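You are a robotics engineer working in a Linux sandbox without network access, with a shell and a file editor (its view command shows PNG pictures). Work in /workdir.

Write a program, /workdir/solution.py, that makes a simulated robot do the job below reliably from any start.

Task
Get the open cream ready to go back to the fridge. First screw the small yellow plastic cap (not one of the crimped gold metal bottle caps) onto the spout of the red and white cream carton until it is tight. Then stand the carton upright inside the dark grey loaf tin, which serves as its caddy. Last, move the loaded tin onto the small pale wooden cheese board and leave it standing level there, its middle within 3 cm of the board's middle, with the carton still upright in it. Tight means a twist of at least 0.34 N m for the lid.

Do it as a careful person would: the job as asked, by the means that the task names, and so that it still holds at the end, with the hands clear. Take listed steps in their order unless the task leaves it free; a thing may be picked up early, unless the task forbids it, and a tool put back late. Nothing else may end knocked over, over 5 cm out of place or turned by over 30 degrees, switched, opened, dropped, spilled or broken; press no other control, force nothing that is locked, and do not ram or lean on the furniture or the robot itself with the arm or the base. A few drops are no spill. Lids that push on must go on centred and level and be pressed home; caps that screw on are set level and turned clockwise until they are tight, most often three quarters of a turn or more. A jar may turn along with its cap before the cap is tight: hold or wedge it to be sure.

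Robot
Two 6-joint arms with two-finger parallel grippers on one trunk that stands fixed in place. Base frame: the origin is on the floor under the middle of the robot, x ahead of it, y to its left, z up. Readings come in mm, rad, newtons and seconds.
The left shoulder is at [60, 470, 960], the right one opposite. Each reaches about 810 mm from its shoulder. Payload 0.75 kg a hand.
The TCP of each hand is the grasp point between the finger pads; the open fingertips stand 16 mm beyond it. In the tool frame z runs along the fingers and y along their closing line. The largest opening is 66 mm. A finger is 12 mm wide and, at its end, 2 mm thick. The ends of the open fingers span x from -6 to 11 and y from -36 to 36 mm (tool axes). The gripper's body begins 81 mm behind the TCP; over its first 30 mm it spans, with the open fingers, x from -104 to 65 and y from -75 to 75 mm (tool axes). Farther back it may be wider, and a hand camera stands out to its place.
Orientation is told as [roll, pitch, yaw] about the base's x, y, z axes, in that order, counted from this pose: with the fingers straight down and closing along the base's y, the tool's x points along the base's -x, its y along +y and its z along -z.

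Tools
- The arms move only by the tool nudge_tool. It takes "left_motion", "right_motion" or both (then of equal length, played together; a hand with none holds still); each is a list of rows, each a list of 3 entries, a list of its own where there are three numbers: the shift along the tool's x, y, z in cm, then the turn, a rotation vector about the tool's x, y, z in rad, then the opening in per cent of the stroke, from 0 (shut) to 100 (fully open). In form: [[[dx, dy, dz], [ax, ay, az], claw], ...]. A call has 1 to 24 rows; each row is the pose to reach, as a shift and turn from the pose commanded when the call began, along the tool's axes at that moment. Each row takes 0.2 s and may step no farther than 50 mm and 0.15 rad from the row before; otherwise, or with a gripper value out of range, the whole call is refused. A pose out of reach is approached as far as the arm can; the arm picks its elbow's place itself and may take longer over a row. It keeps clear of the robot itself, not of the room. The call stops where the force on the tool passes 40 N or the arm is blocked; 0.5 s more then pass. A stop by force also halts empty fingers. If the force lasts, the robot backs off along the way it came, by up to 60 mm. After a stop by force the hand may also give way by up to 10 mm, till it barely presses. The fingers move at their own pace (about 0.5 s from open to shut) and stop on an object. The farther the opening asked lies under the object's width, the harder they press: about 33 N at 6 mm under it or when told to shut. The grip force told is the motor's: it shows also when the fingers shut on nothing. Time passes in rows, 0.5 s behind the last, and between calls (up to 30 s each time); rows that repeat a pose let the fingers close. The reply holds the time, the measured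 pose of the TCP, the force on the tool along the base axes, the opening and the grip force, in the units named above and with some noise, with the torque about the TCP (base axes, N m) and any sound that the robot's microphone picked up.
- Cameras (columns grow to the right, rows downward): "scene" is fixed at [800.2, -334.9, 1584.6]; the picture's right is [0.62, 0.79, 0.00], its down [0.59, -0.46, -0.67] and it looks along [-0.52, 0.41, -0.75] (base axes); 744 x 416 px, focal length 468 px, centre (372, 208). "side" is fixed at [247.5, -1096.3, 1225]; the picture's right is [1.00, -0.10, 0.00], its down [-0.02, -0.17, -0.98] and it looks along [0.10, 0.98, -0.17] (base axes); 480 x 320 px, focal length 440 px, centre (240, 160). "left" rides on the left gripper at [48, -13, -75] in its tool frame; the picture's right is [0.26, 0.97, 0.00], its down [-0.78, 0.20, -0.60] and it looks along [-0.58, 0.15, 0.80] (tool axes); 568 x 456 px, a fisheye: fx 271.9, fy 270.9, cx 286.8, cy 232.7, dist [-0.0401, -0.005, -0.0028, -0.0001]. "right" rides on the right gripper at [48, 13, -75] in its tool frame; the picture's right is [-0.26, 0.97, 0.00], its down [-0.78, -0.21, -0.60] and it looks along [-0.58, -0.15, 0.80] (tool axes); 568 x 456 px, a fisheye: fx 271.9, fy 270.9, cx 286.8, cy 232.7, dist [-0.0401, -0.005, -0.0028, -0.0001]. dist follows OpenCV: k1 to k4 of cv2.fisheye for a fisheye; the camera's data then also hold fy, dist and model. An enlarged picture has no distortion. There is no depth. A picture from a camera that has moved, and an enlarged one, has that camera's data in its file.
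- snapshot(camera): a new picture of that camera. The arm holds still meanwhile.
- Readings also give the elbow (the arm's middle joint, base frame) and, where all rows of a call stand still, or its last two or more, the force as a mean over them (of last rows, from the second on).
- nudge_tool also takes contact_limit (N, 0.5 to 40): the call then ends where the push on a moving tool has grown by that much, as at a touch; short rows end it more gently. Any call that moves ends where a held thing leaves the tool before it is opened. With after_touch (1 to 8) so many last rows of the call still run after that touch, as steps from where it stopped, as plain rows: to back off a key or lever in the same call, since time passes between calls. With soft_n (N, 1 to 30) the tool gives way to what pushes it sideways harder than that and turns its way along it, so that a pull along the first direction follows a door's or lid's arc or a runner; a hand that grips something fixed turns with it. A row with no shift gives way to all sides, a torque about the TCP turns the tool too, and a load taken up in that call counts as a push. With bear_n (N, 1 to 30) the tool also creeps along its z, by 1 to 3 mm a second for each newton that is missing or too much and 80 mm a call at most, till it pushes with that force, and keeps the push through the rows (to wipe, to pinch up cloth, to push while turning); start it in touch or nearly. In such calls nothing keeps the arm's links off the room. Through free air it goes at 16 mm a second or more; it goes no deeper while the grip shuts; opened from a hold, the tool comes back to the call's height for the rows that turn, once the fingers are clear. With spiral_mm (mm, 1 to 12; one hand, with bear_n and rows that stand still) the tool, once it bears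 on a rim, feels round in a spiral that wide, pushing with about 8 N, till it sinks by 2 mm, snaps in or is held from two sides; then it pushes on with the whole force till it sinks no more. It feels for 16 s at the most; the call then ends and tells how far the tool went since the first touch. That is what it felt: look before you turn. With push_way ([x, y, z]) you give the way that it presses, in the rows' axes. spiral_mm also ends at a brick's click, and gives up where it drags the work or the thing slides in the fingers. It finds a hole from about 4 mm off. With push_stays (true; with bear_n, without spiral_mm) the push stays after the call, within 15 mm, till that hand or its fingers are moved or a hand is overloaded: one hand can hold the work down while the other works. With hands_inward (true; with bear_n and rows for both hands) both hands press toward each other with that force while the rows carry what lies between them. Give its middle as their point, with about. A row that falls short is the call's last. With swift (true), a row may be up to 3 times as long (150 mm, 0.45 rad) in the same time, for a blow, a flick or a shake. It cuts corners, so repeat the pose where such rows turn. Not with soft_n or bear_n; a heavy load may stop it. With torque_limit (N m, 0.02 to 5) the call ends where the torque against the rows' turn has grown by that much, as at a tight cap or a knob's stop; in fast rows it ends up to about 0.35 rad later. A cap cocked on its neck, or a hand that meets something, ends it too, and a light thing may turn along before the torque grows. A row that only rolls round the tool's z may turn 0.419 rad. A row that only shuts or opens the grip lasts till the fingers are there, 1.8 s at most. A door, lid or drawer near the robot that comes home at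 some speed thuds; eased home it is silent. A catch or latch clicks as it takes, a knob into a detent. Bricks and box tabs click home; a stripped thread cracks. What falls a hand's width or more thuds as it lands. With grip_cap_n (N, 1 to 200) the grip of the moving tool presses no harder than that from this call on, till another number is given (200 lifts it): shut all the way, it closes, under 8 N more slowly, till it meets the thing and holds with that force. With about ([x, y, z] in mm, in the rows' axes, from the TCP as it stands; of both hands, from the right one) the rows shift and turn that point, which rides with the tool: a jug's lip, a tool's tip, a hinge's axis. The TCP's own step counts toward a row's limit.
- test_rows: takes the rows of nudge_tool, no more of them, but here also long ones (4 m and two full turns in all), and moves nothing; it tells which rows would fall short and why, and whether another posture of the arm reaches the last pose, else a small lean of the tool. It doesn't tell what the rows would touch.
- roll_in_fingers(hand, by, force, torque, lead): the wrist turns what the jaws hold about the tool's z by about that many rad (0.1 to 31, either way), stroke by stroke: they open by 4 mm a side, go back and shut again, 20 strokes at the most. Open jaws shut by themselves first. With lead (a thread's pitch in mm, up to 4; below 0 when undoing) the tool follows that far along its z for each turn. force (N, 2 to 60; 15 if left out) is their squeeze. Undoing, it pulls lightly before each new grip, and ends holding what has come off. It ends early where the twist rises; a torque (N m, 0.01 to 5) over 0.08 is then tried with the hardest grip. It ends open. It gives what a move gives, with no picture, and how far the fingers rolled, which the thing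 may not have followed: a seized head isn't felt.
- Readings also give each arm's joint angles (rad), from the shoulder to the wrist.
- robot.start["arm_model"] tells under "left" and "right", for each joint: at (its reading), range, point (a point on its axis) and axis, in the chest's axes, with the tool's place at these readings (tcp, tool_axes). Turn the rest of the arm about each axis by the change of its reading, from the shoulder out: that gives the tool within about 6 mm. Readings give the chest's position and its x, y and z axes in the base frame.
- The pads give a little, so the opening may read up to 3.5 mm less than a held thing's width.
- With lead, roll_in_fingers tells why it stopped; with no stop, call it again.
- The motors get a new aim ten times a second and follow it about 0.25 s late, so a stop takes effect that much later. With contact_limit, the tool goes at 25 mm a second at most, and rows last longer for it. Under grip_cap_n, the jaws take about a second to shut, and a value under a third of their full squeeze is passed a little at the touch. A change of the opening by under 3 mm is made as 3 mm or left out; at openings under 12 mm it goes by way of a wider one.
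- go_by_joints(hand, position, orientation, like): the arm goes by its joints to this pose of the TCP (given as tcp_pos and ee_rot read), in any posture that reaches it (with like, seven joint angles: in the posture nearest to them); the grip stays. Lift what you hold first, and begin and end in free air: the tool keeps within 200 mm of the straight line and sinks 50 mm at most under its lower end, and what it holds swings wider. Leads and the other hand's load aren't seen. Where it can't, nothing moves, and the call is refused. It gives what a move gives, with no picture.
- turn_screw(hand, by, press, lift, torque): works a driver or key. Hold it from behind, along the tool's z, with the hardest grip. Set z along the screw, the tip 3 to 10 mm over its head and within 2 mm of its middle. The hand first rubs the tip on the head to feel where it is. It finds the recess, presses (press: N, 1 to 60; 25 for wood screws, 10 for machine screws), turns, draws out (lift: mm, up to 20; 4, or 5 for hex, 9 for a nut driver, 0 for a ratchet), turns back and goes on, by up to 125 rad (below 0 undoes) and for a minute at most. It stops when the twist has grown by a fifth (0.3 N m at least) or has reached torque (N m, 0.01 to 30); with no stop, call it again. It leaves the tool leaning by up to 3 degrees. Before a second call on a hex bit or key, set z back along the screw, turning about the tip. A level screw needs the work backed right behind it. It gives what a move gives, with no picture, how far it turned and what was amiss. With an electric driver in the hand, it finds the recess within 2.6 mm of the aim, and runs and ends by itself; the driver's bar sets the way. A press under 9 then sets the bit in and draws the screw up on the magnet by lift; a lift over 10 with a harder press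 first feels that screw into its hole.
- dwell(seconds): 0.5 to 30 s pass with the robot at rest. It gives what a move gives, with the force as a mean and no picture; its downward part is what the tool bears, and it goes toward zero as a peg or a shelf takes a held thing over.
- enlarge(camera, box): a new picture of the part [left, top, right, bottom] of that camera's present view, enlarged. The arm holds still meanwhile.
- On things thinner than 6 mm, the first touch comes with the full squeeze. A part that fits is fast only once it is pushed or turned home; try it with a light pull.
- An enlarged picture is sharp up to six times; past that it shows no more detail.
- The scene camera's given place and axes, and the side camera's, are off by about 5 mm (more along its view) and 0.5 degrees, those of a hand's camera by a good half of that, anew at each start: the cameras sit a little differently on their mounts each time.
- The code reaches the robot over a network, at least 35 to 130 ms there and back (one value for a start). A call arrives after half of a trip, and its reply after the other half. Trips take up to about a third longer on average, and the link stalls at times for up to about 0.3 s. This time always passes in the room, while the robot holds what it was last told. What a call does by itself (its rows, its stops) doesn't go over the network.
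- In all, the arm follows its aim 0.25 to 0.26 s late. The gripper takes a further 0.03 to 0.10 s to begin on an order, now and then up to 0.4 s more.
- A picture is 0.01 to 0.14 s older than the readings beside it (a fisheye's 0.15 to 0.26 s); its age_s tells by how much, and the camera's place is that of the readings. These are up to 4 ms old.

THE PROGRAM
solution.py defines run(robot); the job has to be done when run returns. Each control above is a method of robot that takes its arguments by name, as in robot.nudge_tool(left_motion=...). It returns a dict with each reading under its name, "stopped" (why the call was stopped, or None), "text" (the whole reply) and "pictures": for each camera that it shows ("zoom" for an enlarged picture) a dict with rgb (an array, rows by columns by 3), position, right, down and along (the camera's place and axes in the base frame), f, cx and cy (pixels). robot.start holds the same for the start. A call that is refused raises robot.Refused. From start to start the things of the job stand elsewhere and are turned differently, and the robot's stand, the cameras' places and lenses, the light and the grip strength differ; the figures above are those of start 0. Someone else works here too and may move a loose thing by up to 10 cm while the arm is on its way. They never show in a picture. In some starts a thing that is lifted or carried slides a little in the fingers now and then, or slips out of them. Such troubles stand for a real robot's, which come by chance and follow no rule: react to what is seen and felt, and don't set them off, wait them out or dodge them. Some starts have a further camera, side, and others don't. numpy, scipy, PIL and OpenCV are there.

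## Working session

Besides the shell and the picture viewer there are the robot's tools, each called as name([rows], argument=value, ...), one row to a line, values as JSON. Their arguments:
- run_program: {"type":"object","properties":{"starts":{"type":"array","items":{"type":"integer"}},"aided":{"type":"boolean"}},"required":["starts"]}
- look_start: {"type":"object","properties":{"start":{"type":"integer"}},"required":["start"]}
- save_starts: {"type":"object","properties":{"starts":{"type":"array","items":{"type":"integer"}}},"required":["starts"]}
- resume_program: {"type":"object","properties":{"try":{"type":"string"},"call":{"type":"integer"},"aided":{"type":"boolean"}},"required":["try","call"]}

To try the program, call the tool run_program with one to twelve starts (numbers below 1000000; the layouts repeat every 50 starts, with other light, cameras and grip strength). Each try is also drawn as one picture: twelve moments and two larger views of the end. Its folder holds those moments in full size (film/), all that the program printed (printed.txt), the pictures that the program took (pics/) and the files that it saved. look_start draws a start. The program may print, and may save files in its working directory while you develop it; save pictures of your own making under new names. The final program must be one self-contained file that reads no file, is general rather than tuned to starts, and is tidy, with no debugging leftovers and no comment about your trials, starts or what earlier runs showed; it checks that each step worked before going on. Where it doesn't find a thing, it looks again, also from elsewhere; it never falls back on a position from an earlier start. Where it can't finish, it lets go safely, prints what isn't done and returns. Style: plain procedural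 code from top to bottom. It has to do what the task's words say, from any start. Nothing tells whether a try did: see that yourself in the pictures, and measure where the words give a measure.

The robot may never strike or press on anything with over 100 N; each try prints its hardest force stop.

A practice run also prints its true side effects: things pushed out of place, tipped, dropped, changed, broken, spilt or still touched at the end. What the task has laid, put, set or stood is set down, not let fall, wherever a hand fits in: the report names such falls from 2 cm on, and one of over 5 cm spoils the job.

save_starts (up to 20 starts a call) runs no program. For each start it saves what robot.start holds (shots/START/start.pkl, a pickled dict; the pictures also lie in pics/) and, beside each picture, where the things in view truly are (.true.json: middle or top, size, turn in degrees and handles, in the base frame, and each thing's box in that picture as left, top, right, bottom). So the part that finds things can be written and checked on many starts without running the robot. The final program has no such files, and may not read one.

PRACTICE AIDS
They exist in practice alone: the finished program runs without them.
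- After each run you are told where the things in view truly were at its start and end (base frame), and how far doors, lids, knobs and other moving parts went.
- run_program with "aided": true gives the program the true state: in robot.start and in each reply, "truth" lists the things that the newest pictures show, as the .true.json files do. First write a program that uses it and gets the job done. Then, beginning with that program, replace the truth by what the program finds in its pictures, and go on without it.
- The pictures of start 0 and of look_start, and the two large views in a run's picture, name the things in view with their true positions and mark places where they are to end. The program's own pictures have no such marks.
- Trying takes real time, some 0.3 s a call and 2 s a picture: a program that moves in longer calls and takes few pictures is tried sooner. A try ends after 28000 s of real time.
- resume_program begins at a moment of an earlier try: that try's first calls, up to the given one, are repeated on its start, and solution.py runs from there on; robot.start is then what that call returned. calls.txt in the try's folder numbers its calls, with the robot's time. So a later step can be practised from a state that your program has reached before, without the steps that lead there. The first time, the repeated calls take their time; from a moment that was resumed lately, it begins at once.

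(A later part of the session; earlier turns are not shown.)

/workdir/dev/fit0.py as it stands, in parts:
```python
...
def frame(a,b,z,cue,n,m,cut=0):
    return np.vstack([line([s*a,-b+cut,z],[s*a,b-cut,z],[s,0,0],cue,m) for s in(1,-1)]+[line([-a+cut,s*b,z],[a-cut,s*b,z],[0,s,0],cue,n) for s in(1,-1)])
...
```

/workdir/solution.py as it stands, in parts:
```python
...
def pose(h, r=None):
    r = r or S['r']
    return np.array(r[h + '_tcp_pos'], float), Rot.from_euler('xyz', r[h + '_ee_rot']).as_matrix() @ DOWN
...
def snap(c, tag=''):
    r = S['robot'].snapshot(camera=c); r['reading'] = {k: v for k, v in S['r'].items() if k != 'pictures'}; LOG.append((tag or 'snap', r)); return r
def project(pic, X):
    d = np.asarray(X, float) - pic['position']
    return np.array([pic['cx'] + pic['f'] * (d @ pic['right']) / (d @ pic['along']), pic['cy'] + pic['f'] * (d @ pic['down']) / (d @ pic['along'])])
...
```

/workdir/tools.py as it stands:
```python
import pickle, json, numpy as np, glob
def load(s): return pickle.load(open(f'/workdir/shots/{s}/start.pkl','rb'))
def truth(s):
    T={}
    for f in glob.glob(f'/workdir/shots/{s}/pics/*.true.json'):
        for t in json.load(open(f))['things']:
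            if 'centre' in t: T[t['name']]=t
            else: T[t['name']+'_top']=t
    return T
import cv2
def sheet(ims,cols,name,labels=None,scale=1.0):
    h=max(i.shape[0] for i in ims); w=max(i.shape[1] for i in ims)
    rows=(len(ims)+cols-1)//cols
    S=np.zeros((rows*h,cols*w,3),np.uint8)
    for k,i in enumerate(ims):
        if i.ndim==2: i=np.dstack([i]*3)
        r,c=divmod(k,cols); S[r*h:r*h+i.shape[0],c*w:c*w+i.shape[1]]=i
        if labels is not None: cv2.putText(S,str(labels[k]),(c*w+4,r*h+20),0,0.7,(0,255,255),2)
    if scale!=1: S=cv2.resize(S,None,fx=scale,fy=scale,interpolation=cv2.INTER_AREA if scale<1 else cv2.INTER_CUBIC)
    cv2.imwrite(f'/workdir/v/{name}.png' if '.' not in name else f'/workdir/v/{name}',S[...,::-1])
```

```bash
cd /workdir; cat > dev/p1_motion.py <<'E'
import cv2
import numpy as np
from scipy.spatial.transform import Rotation

# Lengths are in mm and angles in rad. A pose is a pair (position, rotation matrix) in the base frame.
UP = np.array([0.0, 0.0, 1.0])
DOWN = np.diag([-1.0, 1.0, -1.0])
TABLE = 860.0
TIP = 16.0
STROKE = 66.0
SHOULDER = {"left": np.array([60.0, 470.0, 960.0]), "right": np.array([60.0, -470.0, 960.0])}
JOINT_LOW = np.array([-3.0, -1.7, 0.42, -2.9, 0.15, -2.98])
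JOINT_HIGH = np.array([3.0, 1.17, 3.0, 2.9, 2.15, 2.98])
JOINT_PLAY = np.array([5, 18, 7, 5, 5, 4]) * 1e-3
JOINT_SAG = np.array([0, 9, 0, 0, 2, 0]) * 1e-3

state = {}
arms = {}
things = {}


class Trouble(Exception):
    """A step did not work out."""


# ---------------------------------------------------------------- geometry

def rot_z(angle):
    c, s = np.cos(angle), np.sin(angle)
    return np.array([[c, -s, 0], [s, c, 0], [0, 0, 1.0]])


def rot_y(angle):
    c, s = np.cos(angle), np.sin(angle)
    return np.array([[c, 0, s], [0, 1.0, 0], [-s, 0, c]])


def rot_about(vector):
    return cv2.Rodrigues(np.asarray(vector, float))[0]


def rot_vector(R):
    return Rotation.from_matrix(R).as_rotvec()


def wrap(angle, period=2 * np.pi):
    return (angle + period / 2) % period - period / 2


def flat(vector):
    return float(np.hypot(vector[0], vector[1]))


def at_height(p, z):
    return np.array([p[0], p[1], z], float)


def bearing(hand, p):
    return np.arctan2(p[1] - SHOULDER[hand][1], p[0] - SHOULDER[hand][0])


def pointing(heading, lean=0.0, roll=0.0):
    """Fingers down, leaning toward a heading, then rolled about their own direction."""
    return rot_z(heading) @ rot_y(-lean) @ DOWN @ rot_z(roll)


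def forward(hand, q):
    waist = rot_z(q[0])
    forearm = waist @ rot_y(q[1] + q[2])
    R = forearm @ rot_z(q[3]) @ rot_y(q[4]) @ rot_z(q[5])
    return SHOULDER[hand] + waist @ rot_y(q[1]) @ [60, 0, 300] + 300 * forearm[:, 2] + 200 * R[:, 2], R


def inverse(hand, p, R):
    wrist = p - 200 * R[:, 2] - SHOULDER[hand]
    upper, crook = np.hypot(60, 300), np.arctan2(60, 300)
    bend = np.arccos(np.clip((wrist @ wrist - upper ** 2 - 300 ** 2) / (600 * upper), -1, 1))
    waist = np.arctan2(wrist[1], wrist[0])
    lift = np.arctan2(flat(wrist), wrist[2]) - np.arctan2(300 * np.sin(bend), upper + 300 * np.cos(bend))
    W = (rot_z(waist) @ rot_y(lift + bend)).T @ R
    return np.array([waist, lift - crook, bend + crook, np.arctan2(W[1, 2], W[0, 2]),
                     np.arccos(np.clip(W[2, 2], -1, 1)), np.arctan2(W[2, 1], -W[2, 0])])


def true_rotation(hand, q, offsets):
    """The hand's real orientation at joint readings q: the joints' zero points are off."""
    return forward(hand, q + np.insert(offsets, 2, 0.0))[1]


def joints_for(hand, p, R):
    """The joint readings at which the hand really has this pose."""
    read = R
    for _ in range(3):
        read = R @ true_rotation(hand, inverse(hand, p, read), arms[hand]["offsets"]).T @ read
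    return inverse(hand, p, read)


def within_limits(q):
    return bool(np.all(q > JOINT_LOW) and np.all(q < JOINT_HIGH))


# ---------------------------------------------------------------- readings

def reading(hand, name):
    return np.array(state["reply"][f"{hand}_{name}"], float)


def read_pose(hand):
    return reading(hand, "tcp_pos"), Rotation.from_euler("xyz", reading(hand, "ee_rot")).as_matrix() @ DOWN


def read_joints(hand):
    return inverse(hand, *read_pose(hand))


def hand_pose(hand):
    return reading(hand, "tcp_pos"), true_rotation(hand, read_joints(hand), arms[hand]["offsets"])


def opening(hand):
    return float(reading(hand, "opening"))


# ---------------------------------------------------------------- motion

def nudge(hand, rows, **options):
    """Play rows of (shift in mm, turn) with the hand's present grip order; tell why they stopped."""
    motion = [[[float(v) / 10 for v in shift], [float(v) for v in turn], arms[hand]["claw"]] for shift, turn in rows]
    state["reply"] = state["robot"].nudge_tool(**{f"{hand}_motion": motion}, **options)
    return state["reply"]["stopped"]


def forget_aim(hand):
    """The commanded pose is no longer known: guess it from the reading."""
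    arms[hand]["aim"] = read_joints(hand) - JOINT_SAG
    arms[hand]["doubt"] = (3 * JOINT_PLAY) ** 2


def grip(hand, width, **options):
    arms[hand]["claw"] = float(np.clip(100 * width / STROKE, 0, 100))
    nudge(hand, [(np.zeros(3), np.zeros(3))], **options)
    return opening(hand)


def leg(hand, start, end, pace):
    """Joint readings along a straight leg, turning whichever way the wrist allows; None if there is none."""
    (p0, R0), (p1, R1) = start, end
    quat = Rotation.from_matrix(R1 @ R0.T).as_quat()
    twist = wrap(2 * np.arctan2(quat[2], quat[3]))
    swing = rot_vector(rot_z(-twist) @ R1 @ R0.T)
    q0 = joints_for(hand, p0, R0)
    low, high = np.minimum(JOINT_LOW, q0 - 0.02), np.maximum(JOINT_HIGH, q0 + 0.02)
    for turn in (twist, twist - 2 * np.pi * np.sign(twist)):
        rows = max(np.linalg.norm(p1 - p0) / pace, np.hypot(turn, np.linalg.norm(swing)) / min(0.125, pace / 200))
        count = int(np.ceil(rows)) + 1
        speed = np.minimum(1.0, 0.5 * np.minimum(np.arange(count), np.arange(count)[::-1]) + 0.5)
        path = np.array([joints_for(hand, p0 + t * (p1 - p0), rot_z(t * turn) @ rot_about(t * swing) @ R0)
                         for t in np.cumsum(speed) / speed.sum()])
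        if np.all(path > low) and np.all(path < high) and np.abs(np.diff(np.vstack([q0, path]), axis=0)).max() < 0.9:
            return list(path)
    return None


def plan(hand, start, poses, pace=35.0):
    path = []
    for end in poses:
        part = leg(hand, start, end, pace)
        if part is None:
            return None
        path += part
        start = end
    return path


def play(hand, aims, **options):
    """Command the joints through these aims, in as many calls as it takes."""
    arm = arms[hand]
    steps, last = [], arm["aim"]
    for q in aims:
        for count in range(1, 30):
            part = [last + (q - last) * k / count for k in range(count + 1)]
            poses = [forward(hand, a) for a in part]
            if all(np.linalg.norm(a[0] - b[0]) < 49 and np.linalg.norm(rot_vector(a[1].T @ b[1])) < 0.147
                   for a, b in zip(poses, poses[1:])):
                break
        steps += part[1:]
        last = q
    while steps:
        p0, R0 = forward(hand, arm["aim"])
        count = 1
        while count < min(24, len(steps)) and np.linalg.norm(rot_vector(R0.T @ forward(hand, steps[count])[1])) < 2.8:
            count += 1
        part, steps = steps[:count], steps[count:]
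        poses = [forward(hand, q) for q in part]
        stopped = nudge(hand, [(R0.T @ (p - p0), rot_vector(R0.T @ R)) for p, R in poses], **options)
        arm["aim"] = part[-1]
        p, R = read_pose(hand)
        if not stopped and (np.linalg.norm(p - poses[-1][0]) > 60 or np.linalg.norm(rot_vector(R.T @ poses[-1][1])) > 0.25):
            stopped = "the arm did not follow"
        if stopped:
            forget_aim(hand)
            return stopped
    return None


def move(hand, *poses, pace=35.0, width=None, free=True, **options):
    """Go through real poses on straight legs. Each joint's aim leads by its friction, and is eased at the end."""
    arm = arms[hand]
    path = plan(hand, hand_pose(hand), poses, pace)
    if path is None:
        raise Trouble(f"the {hand} hand cannot reach {np.round(poses[-1][0])}")
    if width is not None:
        arm["claw"] = float(np.clip(100 * width / STROKE, 0, 100))
    first = last = read_joints(hand)
    way, aims = np.zeros(6), []
    for q in path:
        moving = np.abs(q - last) > 1e-3
        way, last = np.where(moving, np.sign(q - last), way), np.where(moving, q, last)
        aims.append(q - JOINT_SAG + way * JOINT_PLAY)
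    stopped = play(hand, aims + [aims[-1], path[-1] - JOINT_SAG], **options)
    if free and not stopped:
        noise = (0.6 * JOINT_PLAY) ** 2 * np.where(np.abs(path[-1] - first) > JOINT_PLAY, 0.2, 1.0)
        arm["doubt"] = arm["doubt"] + 0.002 ** 2
        gain = arm["doubt"] / (arm["doubt"] + noise)
        arm["aim"] = arm["aim"] + gain * (read_joints(hand) - path[-1])
        arm["doubt"] = arm["doubt"] * (1 - gain)
    return stopped
E
cat > dev/p2_fit.py <<'E'


# ---------------------------------------------------------------- cameras

def make_view(picture):
    """A picture with its lens and its camera's pose; hidden pixels are NaN in 'image'."""
    u, _, v = np.linalg.svd(np.column_stack([picture["right"], picture["down"], picture["along"]]))
    return {"rgb": picture["rgb"], "image": cv2.GaussianBlur(picture["rgb"].astype(np.float32), (0, 0), 0.7),
            "pose": (np.array(picture["position"], float), u @ v),
            "focal": np.array([picture["f"], picture.get("fy", picture["f"])]),
            "centre": np.array([picture["cx"], picture["cy"]]),
            "dist": picture["dist"] if picture.get("model") == "fisheye" else None}


def compose(outer, inner):
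    return outer[0] + outer[1] @ inner[0], outer[1] @ inner[1]


def relative(frame, pose):
    return frame[1].T @ (pose[0] - frame[0]), frame[1].T @ pose[1]


def to_pixels(view, points):
    """Pixels of points given in the camera's own axes."""
    if view["dist"] is None:
        scale = 1 / np.maximum(points[..., 2], 1e-3)
    else:
        radius = np.hypot(points[..., 0], points[..., 1]) + 1e-9
        angle = np.arctan2(radius, points[..., 2])
        a2, k = np.minimum(angle ** 2, 2.2), view["dist"]
        scale = angle * (1 + a2 * (k[0] + a2 * (k[1] + a2 * (k[2] + a2 * k[3])))) / radius
    return view["centre"] + view["focal"] * points[..., :2] * scale[..., None]


def project(view, points):
    return to_pixels(view, (np.asarray(points, float) - view["pose"][0]) @ view["pose"][1])


def hand_view(hand, picture=None):
    """A picture of the hand's camera, placed by the calibration, with the fingers blanked out."""
    arm = arms[hand]
    view = make_view(picture or state["robot"].snapshot(camera=hand)["pictures"][hand])
    p, R = compose(view["pose"], relative(arm["told_mount"], (np.zeros(3), np.eye(3))))
    view["joints"] = inverse(hand, p, R)
    view["tool"] = (p, true_rotation(hand, view["joints"], arm["offsets"]))
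    view["pose"] = compose(view["tool"], arm["mount"])
    hidden = np.ones(view["rgb"].shape[:2], np.uint8)
    cv2.circle(hidden, tuple(int(v) for v in view["centre"]), 274, 0, -1)
    hidden[410:] = 1
    outline = np.array([[-2, -0.5, 16], [8.5, -0.5, 16], [8.5, 2.7, 16], [12.5, 10.5, -4], [16.5, 19, -23], [-11, 2, -12],
                        [-20, 4.5, -38], [-28, 6.5, -60], [22, 3.5, -28], [19, 24, -32]])
    root = np.array([[17, 17, -24], [22, 3.5, -28], [30, 4, -38], [29, 30, -42], [30, 4, -55], [-20, 4.5, -38],
                     [-28, 6.5, -60], [0, 40, -60]])
    for side in (1, -1):
        for part in (outline, root):
            points = (part + [0, opening(hand) / 2, 0]) * [1, side, 1]
            pixels = to_pixels(view, (points - arm["mount"][0]) @ arm["mount"][1])
            cv2.fillConvexPoly(hidden, cv2.convexHull(np.round(pixels).astype(np.int32)), 1)
    view["image"][cv2.dilate(hidden, np.ones((5, 5), np.uint8)) > 0] = np.nan
    return view


# ---------------------------------------------------------------- outlines of things
# An outline has one row per point: position, direction of the edge, outward direction, and the kind of edge.

ANY, RED_ENDS, RED_BEGINS, BRIGHTENS, DARKENS, YELLOW_ENDS, GREY_ENDS = range(7)
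CARTON_HALF, CARTON_TOP, SPOUT_TOP = 27.0, 120.3, 132.2
CAP_RADIUS, CAP_HEIGHT = 13.5, 10.5
TIN_HALF, TIN_HEIGHT, TIN_FLOOR = np.array([125.0, 65.0]), 70.0, 4.0
BOARD_HALF, BOARD_HEIGHT = np.array([100.0, 65.0]), 25.0


def circle_edge(radius, z, kind, count=32):
    angle = (np.arange(count) + 0.5) * 2 * np.pi / count
    out = np.column_stack([np.cos(angle), np.sin(angle), 0 * angle])
    return np.column_stack([out * radius + z * UP, np.cross(UP, out), out, np.full(count, kind)])


def straight_edge(a, b, out, kind, count):
    a, b = np.array(a, float), np.array(b, float)
    rest = np.concatenate([(b - a) / np.linalg.norm(b - a), out, [kind]])
    return np.hstack([a + (b - a) * (np.arange(count)[:, None] + 0.5) / count, np.tile(rest, (count, 1))])


def box_edge(a, b, z, kind, along, across, corner):
    ends = [straight_edge([s * a, corner - b, z], [s * a, b - corner, z], [s, 0, 0], kind, across) for s in (1, -1)]
    sides = [straight_edge([corner - a, s * b, z], [a - corner, s * b, z], [0, s, 0], kind, along) for s in (1, -1)]
    return np.vstack(ends + sides)


def facing(edge, eye, upward=0.0):
    toward = eye - edge[:, :3]
    toward /= np.linalg.norm(toward, axis=1)[:, None]
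    return np.sum(toward * edge[:, 6:9], axis=1) + upward * toward[:, 2]


def cap_outline(eye, z=0.0):
    top, foot = circle_edge(12.8, z + 9.9, YELLOW_ENDS), circle_edge(CAP_RADIUS, z + 0.8, YELLOW_ENDS)
    return np.vstack([top[facing(top, eye) < 0], foot[facing(foot, eye) > 0]])


def carton_body(eye):
    top = box_edge(27.6, 27.6, CARTON_TOP, RED_ENDS, 12, 12, 2)
    foot = box_edge(CARTON_HALF, CARTON_HALF, 0, ANY, 8, 8, 2)
    parts = [top, foot[facing(foot, eye) > 0.1]]
    for sx in (1, -1):
        for sy in (1, -1):
            if max(sx * eye[0], sy * eye[1]) > CARTON_HALF + 12:
                x, y = sx * CARTON_HALF, sy * CARTON_HALF
                parts.append(straight_edge([x, y, 4], [x, y, 110], [0.7 * sx, 0.7 * sy, 0], ANY, 14))
    return np.vstack(parts)


def flange_edge(eye, radius, z):
    """The part of the spout's flange that a cylinder of this radius and top leaves in view."""
    flange = circle_edge(16.45, 121.9, RED_BEGINS)
    sight = flange[:, :3] + (eye - flange[:, :3]) * (z - 121.9) / (eye[2] - 121.9)
    return flange[(np.hypot(sight[:, 0], sight[:, 1]) > radius + 1.5) & (facing(flange, eye) > -0.6) | (facing(flange, eye) > 0)]


def open_carton_outline(eye):
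    return np.vstack([carton_body(eye), flange_edge(eye, 11.0, SPOUT_TOP),
                      circle_edge(11.0, SPOUT_TOP, DARKENS, 24), circle_edge(9.2, SPOUT_TOP, BRIGHTENS, 24)])


def closed_carton_outline(eye):
    top = circle_edge(12.8, SPOUT_TOP + 1.2, YELLOW_ENDS)
    return np.vstack([carton_body(eye), flange_edge(eye, CAP_RADIUS, SPOUT_TOP + 1.2), top[facing(top, eye) < 0]])


def tin_outline(eye):
    outer = box_edge(*TIN_HALF, 68.7, ANY, 24, 12, 14)
    outer[:, 9] = np.where(facing(outer, eye, -0.35) < 0, GREY_ENDS, ANY)
    return np.vstack([outer, box_edge(117, 57, TIN_HEIGHT, ANY, 24, 12, 10)])


def board_outline(eye):
    upper, lower = box_edge(*BOARD_HALF, 20, ANY, 18, 12, 6), box_edge(*BOARD_HALF, 5, ANY, 18, 12, 6)
    return np.vstack([box_edge(95, 60, BOARD_HEIGHT, DARKENS, 18, 12, 4),
                      upper[facing(upper, eye, 1.0) > 0.3], lower[facing(lower, eye) > 0.2]])


def finger_outline(eye):
    parts = []
    for s in (1, -1):
        parts += [straight_edge([0, s * 32.65, TIP], [7, s * 32.65, TIP], [0, -0.3 * s, 1], BRIGHTENS, 6),
                  straight_edge([-1.6, s * 32.75, 14], [-19.9, s * 37.6, -38], [-1, -0.3 * s, 0], BRIGHTENS, 24),
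                  straight_edge([8.85, s * 36.1, 13], [16, s * 50.85, -22], [0.5, s, 0], BRIGHTENS, 14)]
    return np.vstack(parts)


# ---------------------------------------------------------------- fitting outlines to pictures

def edge_peaks(image, pixels, normals, kinds, reach):
    """The four best edges of the right kind along each normal: offsets, strengths, and which points are in view."""
    step = max(0.5, reach / 20)
    offsets = np.arange(-reach - 2 * step, reach + 2.5 * step, step)
    grid = pixels[:, None] + offsets[None, :, None] * normals[:, None]
    along = normals[:, None, ::-1] * [-1, 1]
    colour = 12 + sum(cv2.remap(image, (grid + side * along).astype(np.float32), None, cv2.INTER_LINEAR,
                                borderValue=(np.nan,) * 3) for side in (-1.2, 0, 1.2)) / 3
    r, g, b = np.moveaxis(np.log(colour), 2, 0)
    cues = np.array([np.log(colour.sum(2)), r - g, r - b, 2 * g - r - b])
    light, red, warm, yellow = (cues[..., 2:] - cues[..., :-2]) / min(1.0, step)
    response = np.choose(kinds.astype(int)[:, None], [np.sqrt(light ** 2 + 2 * red ** 2 + 2 * warm ** 2), -red, red,
                                                      light, -light, -yellow, 2 * warm + 0.3 * np.abs(light)])
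    response = np.maximum(response, 0)
    before, here, after = response[:, :-2], response[:, 1:-1], response[:, 2:]
    peaks = np.where((here > before) & (here >= after), here, 0)
    best = np.argsort(-peaks, axis=1)[:, :4]
    a, strength, c = (np.nan_to_num(np.take_along_axis(m, best, 1)) for m in (before, peaks, after))
    where = offsets[2:-2][best] + step * np.clip(0.5 * (a - c) / (a - 2 * strength + c - 1e-9), -0.5, 0.5)
    weight = strength ** 2 / (strength ** 2 + 0.07 ** 2) * np.sqrt(strength / (strength[:, :1] + 1e-9))
    return where, weight, np.isfinite(here[:, here.shape[1] // 2])


def fit_outlines(view, outlines, place, size, reaches, tries=60):
    """Find the parameters (unit normal beforehand) at which the outlines lie on the picture's edges.

    place(x) gives each outline's pose in the camera's axes. Returns x, its covariance, and for each outline
    the share of its points in view that met an edge, and the share that is in view."""
    x, unit = np.zeros(size), np.eye(size)
    for reach in reaches:
        poses = place(x)
        edges = [outline(-R.T @ p) for outline, (p, R) in zip(outlines, poses)]

        def pixels_at(poses, column=None):
            return to_pixels(view, np.vstack([(e[:, :3] + (0.1 * e[:, column:column + 3] if column else 0)) @ R.T + p
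                                              for e, (p, R) in zip(edges, poses)]))

        pixels = pixels_at(poses)
        normals = (pixels_at(poses, 3) - pixels)[:, ::-1] * [1, -1]
        normals /= np.linalg.norm(normals, axis=1)[:, None] + 1e-12
        normals *= np.where(np.sum(normals * (pixels_at(poses, 6) - pixels), axis=1) < 0, -1, 1)[:, None]
        J = np.column_stack([100 * np.sum(normals * (pixels_at(place(x + 0.01 * e)) - pixels), axis=1) for e in unit])
        where, weight, seen = edge_peaks(view["image"], pixels, normals, np.concatenate([e[:, 9] for e in edges]), reach)
        steps = np.random.default_rng(0).normal(size=(tries, size))
        steps[0], tries = 0, 1
        for blur in np.geomspace(reach / 3, max(0.6, reach / 12), 8):
            miss = where - (steps @ J.T)[..., None]
            match = weight * np.exp(-0.5 * (miss / blur) ** 2)
            total = match.sum(2)
            stiffness = total / (total + 0.3) / (2 * blur) ** 2
            information = (J.T * stiffness[:, None]) @ J + unit
            pull = (stiffness * (match * miss).sum(2) / (total + 1e-9)) @ J - x - steps
            steps = steps + np.linalg.solve(information, pull[..., None])[..., 0]
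        best = np.argmax(match.max(2).sum(1) - np.sum((x + steps) ** 2, axis=1))
        x = x + steps[best]
    cuts = np.cumsum([len(e) for e in edges])[:-1]
    quality = [(m[s].sum() / max(s.sum(), 1), s.mean()) for m, s in zip(np.split(match[best].max(1), cuts), np.split(seen, cuts))]
    return x, np.linalg.inv(information[best]), quality


def calibrate_mount(hand, picture):
    """Find where the camera really sits on the hand from the open fingers in its picture."""
    view = make_view(picture)
    view["image"] += 60
    p, R = arms[hand]["told_mount"]

    def mount(x):
        return p + R @ (x[:3] * [1.7, 1.7, 4.5]), rot_about(0.004 * x[3:]) @ R

    x, _, [(score, _)] = fit_outlines(view, [finger_outline], lambda x: [relative(mount(x), (np.zeros(3), np.eye(3)))],
                                      6, (24, 8, 3), 150)
    if score > 0.6:
        arms[hand]["mount"] = mount(x)
    return score > 0.6


def measure(hand, view, names, spread, turn=0.03, shared=0.0, height=4.0):
    """Fit things near their last known poses in a hand's picture, together with the hand's orientation error."""
    arm = arms[hand]
    root = np.linalg.cholesky(arm["covariance"])

    def poses(x):
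        return [(things[name]["pose"][0] + x[5:8] * [shared, shared, height] + np.append(spread * own[:2], 0),
                 rot_z(turn * own[2]) @ things[name]["pose"][1]) for name, own in zip(names, x[8:].reshape(-1, 3))]

    def place(x):
        tool = (view["tool"][0], true_rotation(hand, view["joints"], arm["offsets"] + root @ x[:5]))
        return [relative(compose(tool, arm["mount"]), pose) for pose in poses(x)]

    distance = np.linalg.norm(things[names[0]]["pose"][0] + things[names[0]]["height"] * UP - view["pose"][0])
    reach = 2.3 * view["focal"][0] * np.hypot(np.hypot(spread, shared) / distance, np.sqrt(np.trace(arm["covariance"]) / 3))
    reach = float(np.clip(reach, 10, 44))
    x, covariance, quality = fit_outlines(view, [things[name]["outline"] for name in names], place, 8 + 3 * len(names),
                                          (reach, reach / 3, 4, 3), 150)
    return {"poses": dict(zip(names, poses(x))), "quality": dict(zip(names, quality)),
            "offsets": arm["offsets"] + root @ x[:5], "covariance": root @ covariance[:5, :5] @ root.T}


def adopt_calibration(hand, result):
    arms[hand]["offsets"] = result["offsets"]
    arms[hand]["covariance"] = result["covariance"] + 0.004 ** 2 * np.eye(5)


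def set_up(robot):
    state.update(robot=robot, reply=robot.start)
    for hand in SHOULDER:
        mount = relative(read_pose(hand), make_view(robot.start["pictures"][hand])["pose"])
        arms[hand] = {"claw": 100.0, "offsets": np.zeros(5), "told_mount": mount, "mount": mount,
                      "covariance": np.diag(np.radians([1.0, 1.5, 2.8, 2.2, 2.8]) ** 2)}
        forget_aim(hand)
    for name, outline, height in (("cap", cap_outline, CAP_HEIGHT), ("carton", open_carton_outline, CARTON_TOP),
                                  ("tin", tin_outline, TIN_HEIGHT), ("board", board_outline, BOARD_HEIGHT)):
        things[name] = {"outline": outline, "height": height, "pose": None}
E
cat > dev/dbg.py <<'E'


# ---- development aids
import pickle, time, copy, traceback, sys
np.set_printoptions(precision=1, suppress=True, linewidth=200)
LOG = []
TXT = []
NAMES = {'cap': 'lid', 'carton': 'light cream carton', 'tin': 'loaf tin', 'board': 'cheese board'}
def say(*a):
    TXT.append(f"[{state['reply'].get('time_s', 0):.1f}] " + ' '.join(f'{x:.2f}' if isinstance(x, float) else str(x) for x in a))
def show(h, tag=''):
    r = state['reply']
    say(tag, h[0], 'p', reading(h, 'tcp_pos'), 'F', reading(h, 'force'), 'M', r[h + '_moment'], 'o', opening(h), 'g', r[h + '_grasp_force'], 'q5', float(np.degrees(read_joints(h)[5])), r['stopped'] or '',
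        [l for l in r['text'].split('\n') if not l.startswith(('left', 'right', 'chest', 'time_s'))] or '')
def truth_of(r, name):
    c = [t for t in r.get('truth', []) if t['name'] == NAMES[name] and 'centre' in t and t['centre'][0] < 760]
    return c[0] if c else None
def tell(tag=''):
    r = state['robot'].last
    say('   TRUE', tag, *[f"{n} {t['centre']} y{t['yaw']} t{t['tilt']}" for n in NAMES for t in [truth_of(r, n)] if t])
def from_truth():
    for n in NAMES:
        t = truth_of(state['robot'].last, n)
        if t: things[n]['pose'] = (np.array([*t['centre'][:2], t['foot_top_z'][0]]), rot_z(np.radians(t['yaw'])))
class Spy:
    def __init__(s, robot):
        s.r = robot; s.start = s.last = robot.start; s.Refused = robot.Refused; s.n = 0; s.keep('start', {}, robot.start)
    def keep(s, name, kw, r):
        r = dict(r); r['pictures'] = {c: dict(p, rgb=cv2.imencode('.jpg', p['rgb'], [cv2.IMWRITE_JPEG_QUALITY, 97, cv2.IMWRITE_JPEG_SAMPLING_FACTOR, cv2.IMWRITE_JPEG_SAMPLING_FACTOR_444])[1]) for c, p in r.get('pictures', {}).items()}
        LOG.append(dict(n=s.n, name=name, kw=kw, r=r, arms=copy.deepcopy(arms), things={n: t['pose'] for n, t in things.items()}))
    def __getattr__(s, name):
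        def call(**kw):
            r = getattr(s.r, name)(**kw); s.n += 1; s.last = r; s.keep(name, kw, r); return r
        return call
_measure = measure
def measure(hand, view, names, *a, **k):
    res = _measure(hand, view, names, *a, **k)
    say(f"  #{state['robot'].n} measure", hand[0], *[f"{n} {res['poses'][n][0]} {np.degrees(np.arctan2(res['poses'][n][1][1,0], res['poses'][n][1][0,0])):.1f} q{res['quality'][n][0]:.2f}/{res['quality'][n][1]:.2f}" for n in names], 'off', np.degrees(res['offsets']))
    return res
_run = run
def run(robot):
    try: _run(Spy(robot))
    except Exception: TXT.append(traceback.format_exc()); print(traceback.format_exc()[-400:])
    finally:
        pickle.dump(LOG, open('log.pkl', 'wb')); open('trace.txt', 'w').write('\n'.join(TXT) + '\n')
E
cat > dev/x1.py <<'E'
def look(hand, names, *a, **k):
    v = hand_view(hand); res = measure(hand, v, names, *a, **k); adopt_calibration(hand, res)
    for n in names: things[n]['pose'] = res['poses'][n]
    return v
def held_cap(hand, view, guess):
    arm = arms[hand]
    x, _, [(s, seen)] = fit_outlines(view, [cap_outline], lambda x: [relative(arm['mount'], (guess + x[:3] * [3, 1, 3], rot_about(x[3:] * [.02, .06]).T @ DOWN if 0 else rot_about([x[3] * .02, x[4] * .06, 0]) @ DOWN))], 5, (16, 6, 3))
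    say('held cap', guess + x[:3] * [3, 1, 3], np.degrees(x[3:] * [.02, .06]), s, seen)
    return guess + x[:3] * [3, 1, 3]
def run(robot):
    set_up(robot); h = 'left'
    for k in SHOULDER: say('mount', calibrate_mount(k, robot.start['pictures'][k]), arms[k]['mount'][0] - arms[k]['told_mount'][0])
    from_truth()
    C = things['carton']['pose'][0]; K = things['cap']['pose'][0]
    move('right', (np.array([300, -330, 1120.]), pointing(0.3)))
    move(h, (np.array([380, 130, 1080.]), pointing(-1.2))); show(h)
    look(h, ['carton', 'tin', 'board', 'cap'], 2, shared=6)
    away = np.arctan2(*(K - C)[1::-1]); hd = bearing(h, K) + wrap(away - bearing(h, K), np.pi); say('heading', np.degrees(hd))
    R = pointing(hd)
    move(h, (at_height(K, 1060), R), (at_height(K, 925), R), width=45); show(h)
    look(h, ['cap'], 5)
    K = things['cap']['pose'][0]
    move(h, (K + 40 * UP - R[:, 0], R)); show(h)
    look(h, ['cap'], 2, height=2); K = things['cap']['pose'][0]
    move(h, (K + 18.5 * UP - R[:, 0], R), pace=10); show(h, str(K + 18.5 * UP - R[:, 0]))
    look(h, ['cap'], 2, height=2); g = relative(hand_pose(h), things['cap']['pose'])[0]; say('cap in tool', g)
    grip(h, 0, grip_cap_n=15); show(h, 'grip')
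    move(h, (at_height(K, 1050), R)); show(h)
    g = held_cap(h, hand_view(h), g); tell()
    C = things['carton']['pose'][0]; R = pointing(bearing(h, C), 0, -2.7)
    move(h, (C + (SPOUT_TOP + 45) * UP - 22 * R[:, 0], R)); show(h)
    v = look(h, ['carton'], 5); g = held_cap(h, v, g); tell()
    C = things['carton']['pose'][0]
    P = C + (SPOUT_TOP + 8) * UP - R @ g
    move(h, (P, R), pace=15); show(h, str(P))
    v = look(h, ['carton'], 2, height=2); tell()
    say('spout in tool', relative(hand_pose(h), (things['carton']['pose'][0] + SPOUT_TOP * UP, np.eye(3)))[0])
    C = things['carton']['pose'][0]; P = C + (SPOUT_TOP - 8) * UP - R @ g
    move(h, (P, R), pace=4, free=False); show(h, str(P)); hand_view(h); tell()
    Z = np.zeros(3)
    nudge(h, [(Z, Z)] * 6, bear_n=5); show(h, 'bear'); hand_view(h); tell()
    for k in range(7):
        st = nudge(h, [(Z, UP * 0.2 * i) for i in range(1, 5)], bear_n=8, torque_limit=0.45); show(h, 'turn'); hand_view(h); tell()
        if st: break
E
cat > b.sh <<'E'
cd /workdir; cat dev/p1_motion.py dev/p2_fit.py "$@" dev/dbg.py > solution.py; python3 -c "import solution"
E
bash b.sh dev/x1.py
cat > dev/lg.py <<'E'
import sys,glob,os; sys.path.insert(0,'/workdir')
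from tools import *
def rundir(n=None):
    if n is None: return max(glob.glob('/workdir/runs/*'),key=lambda d:os.path.getmtime(d+'/printed.txt') if os.path.exists(d+'/printed.txt') else 0)
    return sorted(glob.glob(f'/workdir/runs/{n}*'))[-1]
def getlog(n=None):
    L=pickle.load(open(rundir(n)+'/log.pkl','rb'))
    for e in L:
        for p in e['r']['pictures'].values(): p['rgb']=cv2.imdecode(p['rgb'],1)
    return L
E
python3 - <<'E'
import sys; sys.path.insert(0,'/workdir')
import solution as s, numpy as np, time
from tools import *
class R: pass
r=R(); r.start=load(11); r.n=0; s.set_up(r)
ims=[]
for h in('left','right'):
    t=time.time(); print(s.calibrate_mount(h,r.start['pictures'][h]),s.arms[h]['mount'][0]-s.arms[h]['told_mount'][0],time.time()-t)
    v=s.hand_view(h,r.start['pictures'][h]); im=v['rgb'].copy(); im[np.isnan(v['image'][...,0]),2]=160; ims.append(im)
for n,k in s.NAMES.items(): T=truth(11)[k]; s.things[n]['pose']=(np.array([*T['centre'][:2],860.]),s.rot_z(np.radians(T['yaw'])))
t=time.time(); s.measure('right',v,['carton','tin','board','cap'],2,shared=6); print(s.TXT,time.time()-t)
t=time.time(); print(len(s.plan('left',s.hand_pose('left'),[(np.array([400,200,1000.]),s.pointing(-.7,0,2.7))])),time.time()-t)
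sheet(ims,2,'a.jpg',None,.8)
E
```

```text
True [ 1.   1.9 -1. ] 0.02930903434753418
True [-0.1  1.   3.7] 0.027508974075317383
['[0.0]   #0 measure r carton [337.3  56.5 856.4] 122.9 q0.56/0.34 tin [ 355.4 -198.5  856.4] 88.9 q0.29/0.80 board [524.6 -83.2 856.4] 91.3 q0.31/0.88 cap [420.1 175.2 856.4] 90.0 q0.00/0.00 off [ 0.1 -0.8  1.3 -1.6 -1.1]'] 0.20113563537597656
29 0.02318572998046875
```

View /workdir/v/a.jpg

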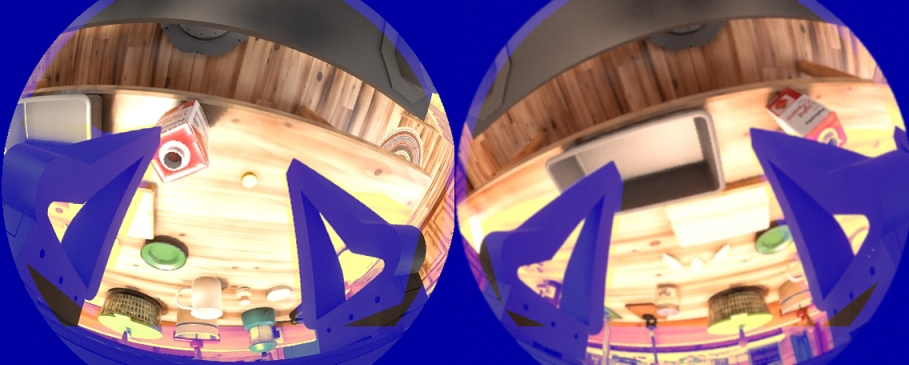

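```bash
cd /workdir; ls; ls dev runs; cat b.sh; cat dev/p1_motion.py
```

```text
b.sh
dev
pics
runs
shots
solution.py
start0
tools.py
v
dev:
a10.py
a11.py
a3.py
a4.py
a5.py
a6.py
a7.py
a8.py
a9.py
an2.py
base.py
dbg.py
e1.py
e2.py
e3.py
fit0.py
kin.py
lg.py
p1_motion.py
p2_fit.py
vis0.py
x1.py

runs:
002_start0
003_start0
004_start0
004_start2
004_start5
004_start7
cd /workdir; cat dev/p1_motion.py dev/p2_fit.py "$@" dev/dbg.py > solution.py; python3 -c "import solution"
import cv2
import numpy as np
from scipy.spatial.transform import Rotation

# Lengths are in mm and angles in rad. A pose is a pair (position, rotation matrix) in the base frame.
UP = np.array([0.0, 0.0, 1.0])
DOWN = np.diag([-1.0, 1.0, -1.0])
TABLE = 860.0
TIP = 16.0
STROKE = 66.0
SHOULDER = {"left": np.array([60.0, 470.0, 960.0]), "right": np.array([60.0, -470.0, 960.0])}
JOINT_LOW = np.array([-3.0, -1.7, 0.42, -2.9, 0.15, -2.98])
JOINT_HIGH = np.array([3.0, 1.17, 3.0, 2.9, 2.15, 2.98])
JOINT_PLAY = np.array([5, 18, 7, 5, 5, 4]) * 1e-3
JOINT_SAG = np.array([0, 9, 0, 0, 2, 0]) * 1e-3

state = {}
arms = {}
things = {}


class Trouble(Exception):
    """A step did not work out."""


# ---------------------------------------------------------------- geometry

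def rot_z(angle):
    c, s = np.cos(angle), np.sin(angle)
    return np.array([[c, -s, 0], [s, c, 0], [0, 0, 1.0]])


def rot_y(angle):
    c, s = np.cos(angle), np.sin(angle)
    return np.array([[c, 0, s], [0, 1.0, 0], [-s, 0, c]])


def rot_about(vector):
    return cv2.Rodrigues(np.asarray(vector, float))[0]


def rot_vector(R):
    return Rotation.from_matrix(R).as_rotvec()


def wrap(angle, period=2 * np.pi):
    return (angle + period / 2) % period - period / 2


def flat(vector):
    return float(np.hypot(vector[0], vector[1]))


def at_height(p, z):
    return np.array([p[0], p[1], z], float)


def bearing(hand, p):
    return np.arctan2(p[1] - SHOULDER[hand][1], p[0] - SHOULDER[hand][0])


def pointing(heading, lean=0.0, roll=0.0):
    """Fingers down, leaning toward a heading, then rolled about their own direction."""
    return rot_z(heading) @ rot_y(-lean) @ DOWN @ rot_z(roll)


def forward(hand, q):
    waist = rot_z(q[0])
    forearm = waist @ rot_y(q[1] + q[2])
    R = forearm @ rot_z(q[3]) @ rot_y(q[4]) @ rot_z(q[5])
    return SHOULDER[hand] + waist @ rot_y(q[1]) @ [60, 0, 300] + 300 * forearm[:, 2] + 200 * R[:, 2], R


def inverse(hand, p, R):
    wrist = p - 200 * R[:, 2] - SHOULDER[hand]
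    upper, crook = np.hypot(60, 300), np.arctan2(60, 300)
    bend = np.arccos(np.clip((wrist @ wrist - upper ** 2 - 300 ** 2) / (600 * upper), -1, 1))
    waist = np.arctan2(wrist[1], wrist[0])
    lift = np.arctan2(flat(wrist), wrist[2]) - np.arctan2(300 * np.sin(bend), upper + 300 * np.cos(bend))
    W = (rot_z(waist) @ rot_y(lift + bend)).T @ R
    return np.array([waist, lift - crook, bend + crook, np.arctan2(W[1, 2], W[0, 2]),
                     np.arccos(np.clip(W[2, 2], -1, 1)), np.arctan2(W[2, 1], -W[2, 0])])


def true_rotation(hand, q, offsets):
    """The hand's real orientation at joint readings q: the joints' zero points are off."""
    return forward(hand, q + np.insert(offsets, 2, 0.0))[1]


def joints_for(hand, p, R):
    """The joint readings at which the hand really has this pose."""
    read = R
    for _ in range(3):
        read = R @ true_rotation(hand, inverse(hand, p, read), arms[hand]["offsets"]).T @ read
    return inverse(hand, p, read)


def within_limits(q):
    return bool(np.all(q > JOINT_LOW) and np.all(q < JOINT_HIGH))


# ---------------------------------------------------------------- readings

def reading(hand, name):
    return np.array(state["reply"][f"{hand}_{name}"], float)


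def read_pose(hand):
    return reading(hand, "tcp_pos"), Rotation.from_euler("xyz", reading(hand, "ee_rot")).as_matrix() @ DOWN


def read_joints(hand):
    return inverse(hand, *read_pose(hand))


def hand_pose(hand):
    return reading(hand, "tcp_pos"), true_rotation(hand, read_joints(hand), arms[hand]["offsets"])


def opening(hand):
    return float(reading(hand, "opening"))


# ---------------------------------------------------------------- motion

def nudge(hand, rows, **options):
    """Play rows of (shift in mm, turn) with the hand's present grip order; tell why they stopped."""
    motion = [[[float(v) / 10 for v in shift], [float(v) for v in turn], arms[hand]["claw"]] for shift, turn in rows]
    state["reply"] = state["robot"].nudge_tool(**{f"{hand}_motion": motion}, **options)
    return state["reply"]["stopped"]


def forget_aim(hand):
    """The commanded pose is no longer known: guess it from the reading."""
    arms[hand]["aim"] = read_joints(hand) - JOINT_SAG
    arms[hand]["doubt"] = (3 * JOINT_PLAY) ** 2


def grip(hand, width, **options):
    arms[hand]["claw"] = float(np.clip(100 * width / STROKE, 0, 100))
    nudge(hand, [(np.zeros(3), np.zeros(3))], **options)
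    return opening(hand)


def leg(hand, start, end, pace):
    """Joint readings along a straight leg, turning whichever way the wrist allows; None if there is none."""
    (p0, R0), (p1, R1) = start, end
    quat = Rotation.from_matrix(R1 @ R0.T).as_quat()
    twist = wrap(2 * np.arctan2(quat[2], quat[3]))
    swing = rot_vector(rot_z(-twist) @ R1 @ R0.T)
    q0 = joints_for(hand, p0, R0)
    low, high = np.minimum(JOINT_LOW, q0 - 0.02), np.maximum(JOINT_HIGH, q0 + 0.02)
    for turn in (twist, twist - 2 * np.pi * np.sign(twist)):
        rows = max(np.linalg.norm(p1 - p0) / pace, np.hypot(turn, np.linalg.norm(swing)) / min(0.125, pace / 200))
        count = int(np.ceil(rows)) + 1
        speed = np.minimum(1.0, 0.5 * np.minimum(np.arange(count), np.arange(count)[::-1]) + 0.5)
        path = np.array([joints_for(hand, p0 + t * (p1 - p0), rot_z(t * turn) @ rot_about(t * swing) @ R0)
                         for t in np.cumsum(speed) / speed.sum()])
        if np.all(path > low) and np.all(path < high) and np.abs(np.diff(np.vstack([q0, path]), axis=0)).max() < 0.9:
            return list(path)
    return None


def plan(hand, start, poses, pace=35.0):
    path = []
    for end in poses:
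        part = leg(hand, start, end, pace)
        if part is None:
            return None
        path += part
        start = end
    return path


def play(hand, aims, **options):
    """Command the joints through these aims, in as many calls as it takes."""
    arm = arms[hand]
    steps, last = [], arm["aim"]
    for q in aims:
        for count in range(1, 30):
            part = [last + (q - last) * k / count for k in range(count + 1)]
            poses = [forward(hand, a) for a in part]
            if all(np.linalg.norm(a[0] - b[0]) < 49 and np.linalg.norm(rot_vector(a[1].T @ b[1])) < 0.147
                   for a, b in zip(poses, poses[1:])):
                break
        steps += part[1:]
        last = q
    while steps:
        p0, R0 = forward(hand, arm["aim"])
        count = 1
        while count < min(24, len(steps)) and np.linalg.norm(rot_vector(R0.T @ forward(hand, steps[count])[1])) < 2.8:
            count += 1
        part, steps = steps[:count], steps[count:]
        poses = [forward(hand, q) for q in part]
        stopped = nudge(hand, [(R0.T @ (p - p0), rot_vector(R0.T @ R)) for p, R in poses], **options)
        arm["aim"] = part[-1]
        p, R = read_pose(hand)
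        if not stopped and (np.linalg.norm(p - poses[-1][0]) > 60 or np.linalg.norm(rot_vector(R.T @ poses[-1][1])) > 0.25):
            stopped = "the arm did not follow"
        if stopped:
            forget_aim(hand)
            return stopped
    return None


def move(hand, *poses, pace=35.0, width=None, free=True, **options):
    """Go through real poses on straight legs. Each joint's aim leads by its friction, and is eased at the end."""
    arm = arms[hand]
    path = plan(hand, hand_pose(hand), poses, pace)
    if path is None:
        raise Trouble(f"the {hand} hand cannot reach {np.round(poses[-1][0])}")
    if width is not None:
        arm["claw"] = float(np.clip(100 * width / STROKE, 0, 100))
    first = last = read_joints(hand)
    way, aims = np.zeros(6), []
    for q in path:
        moving = np.abs(q - last) > 1e-3
        way, last = np.where(moving, np.sign(q - last), way), np.where(moving, q, last)
        aims.append(q - JOINT_SAG + way * JOINT_PLAY)
    stopped = play(hand, aims + [aims[-1], path[-1] - JOINT_SAG], **options)
    if free and not stopped:
        noise = (0.6 * JOINT_PLAY) ** 2 * np.where(np.abs(path[-1] - first) > JOINT_PLAY, 0.2, 1.0)
        arm["doubt"] = arm["doubt"] + 0.002 ** 2
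        gain = arm["doubt"] / (arm["doubt"] + noise)
        arm["aim"] = arm["aim"] + gain * (read_joints(hand) - path[-1])
        arm["doubt"] = arm["doubt"] * (1 - gain)
    return stopped
```

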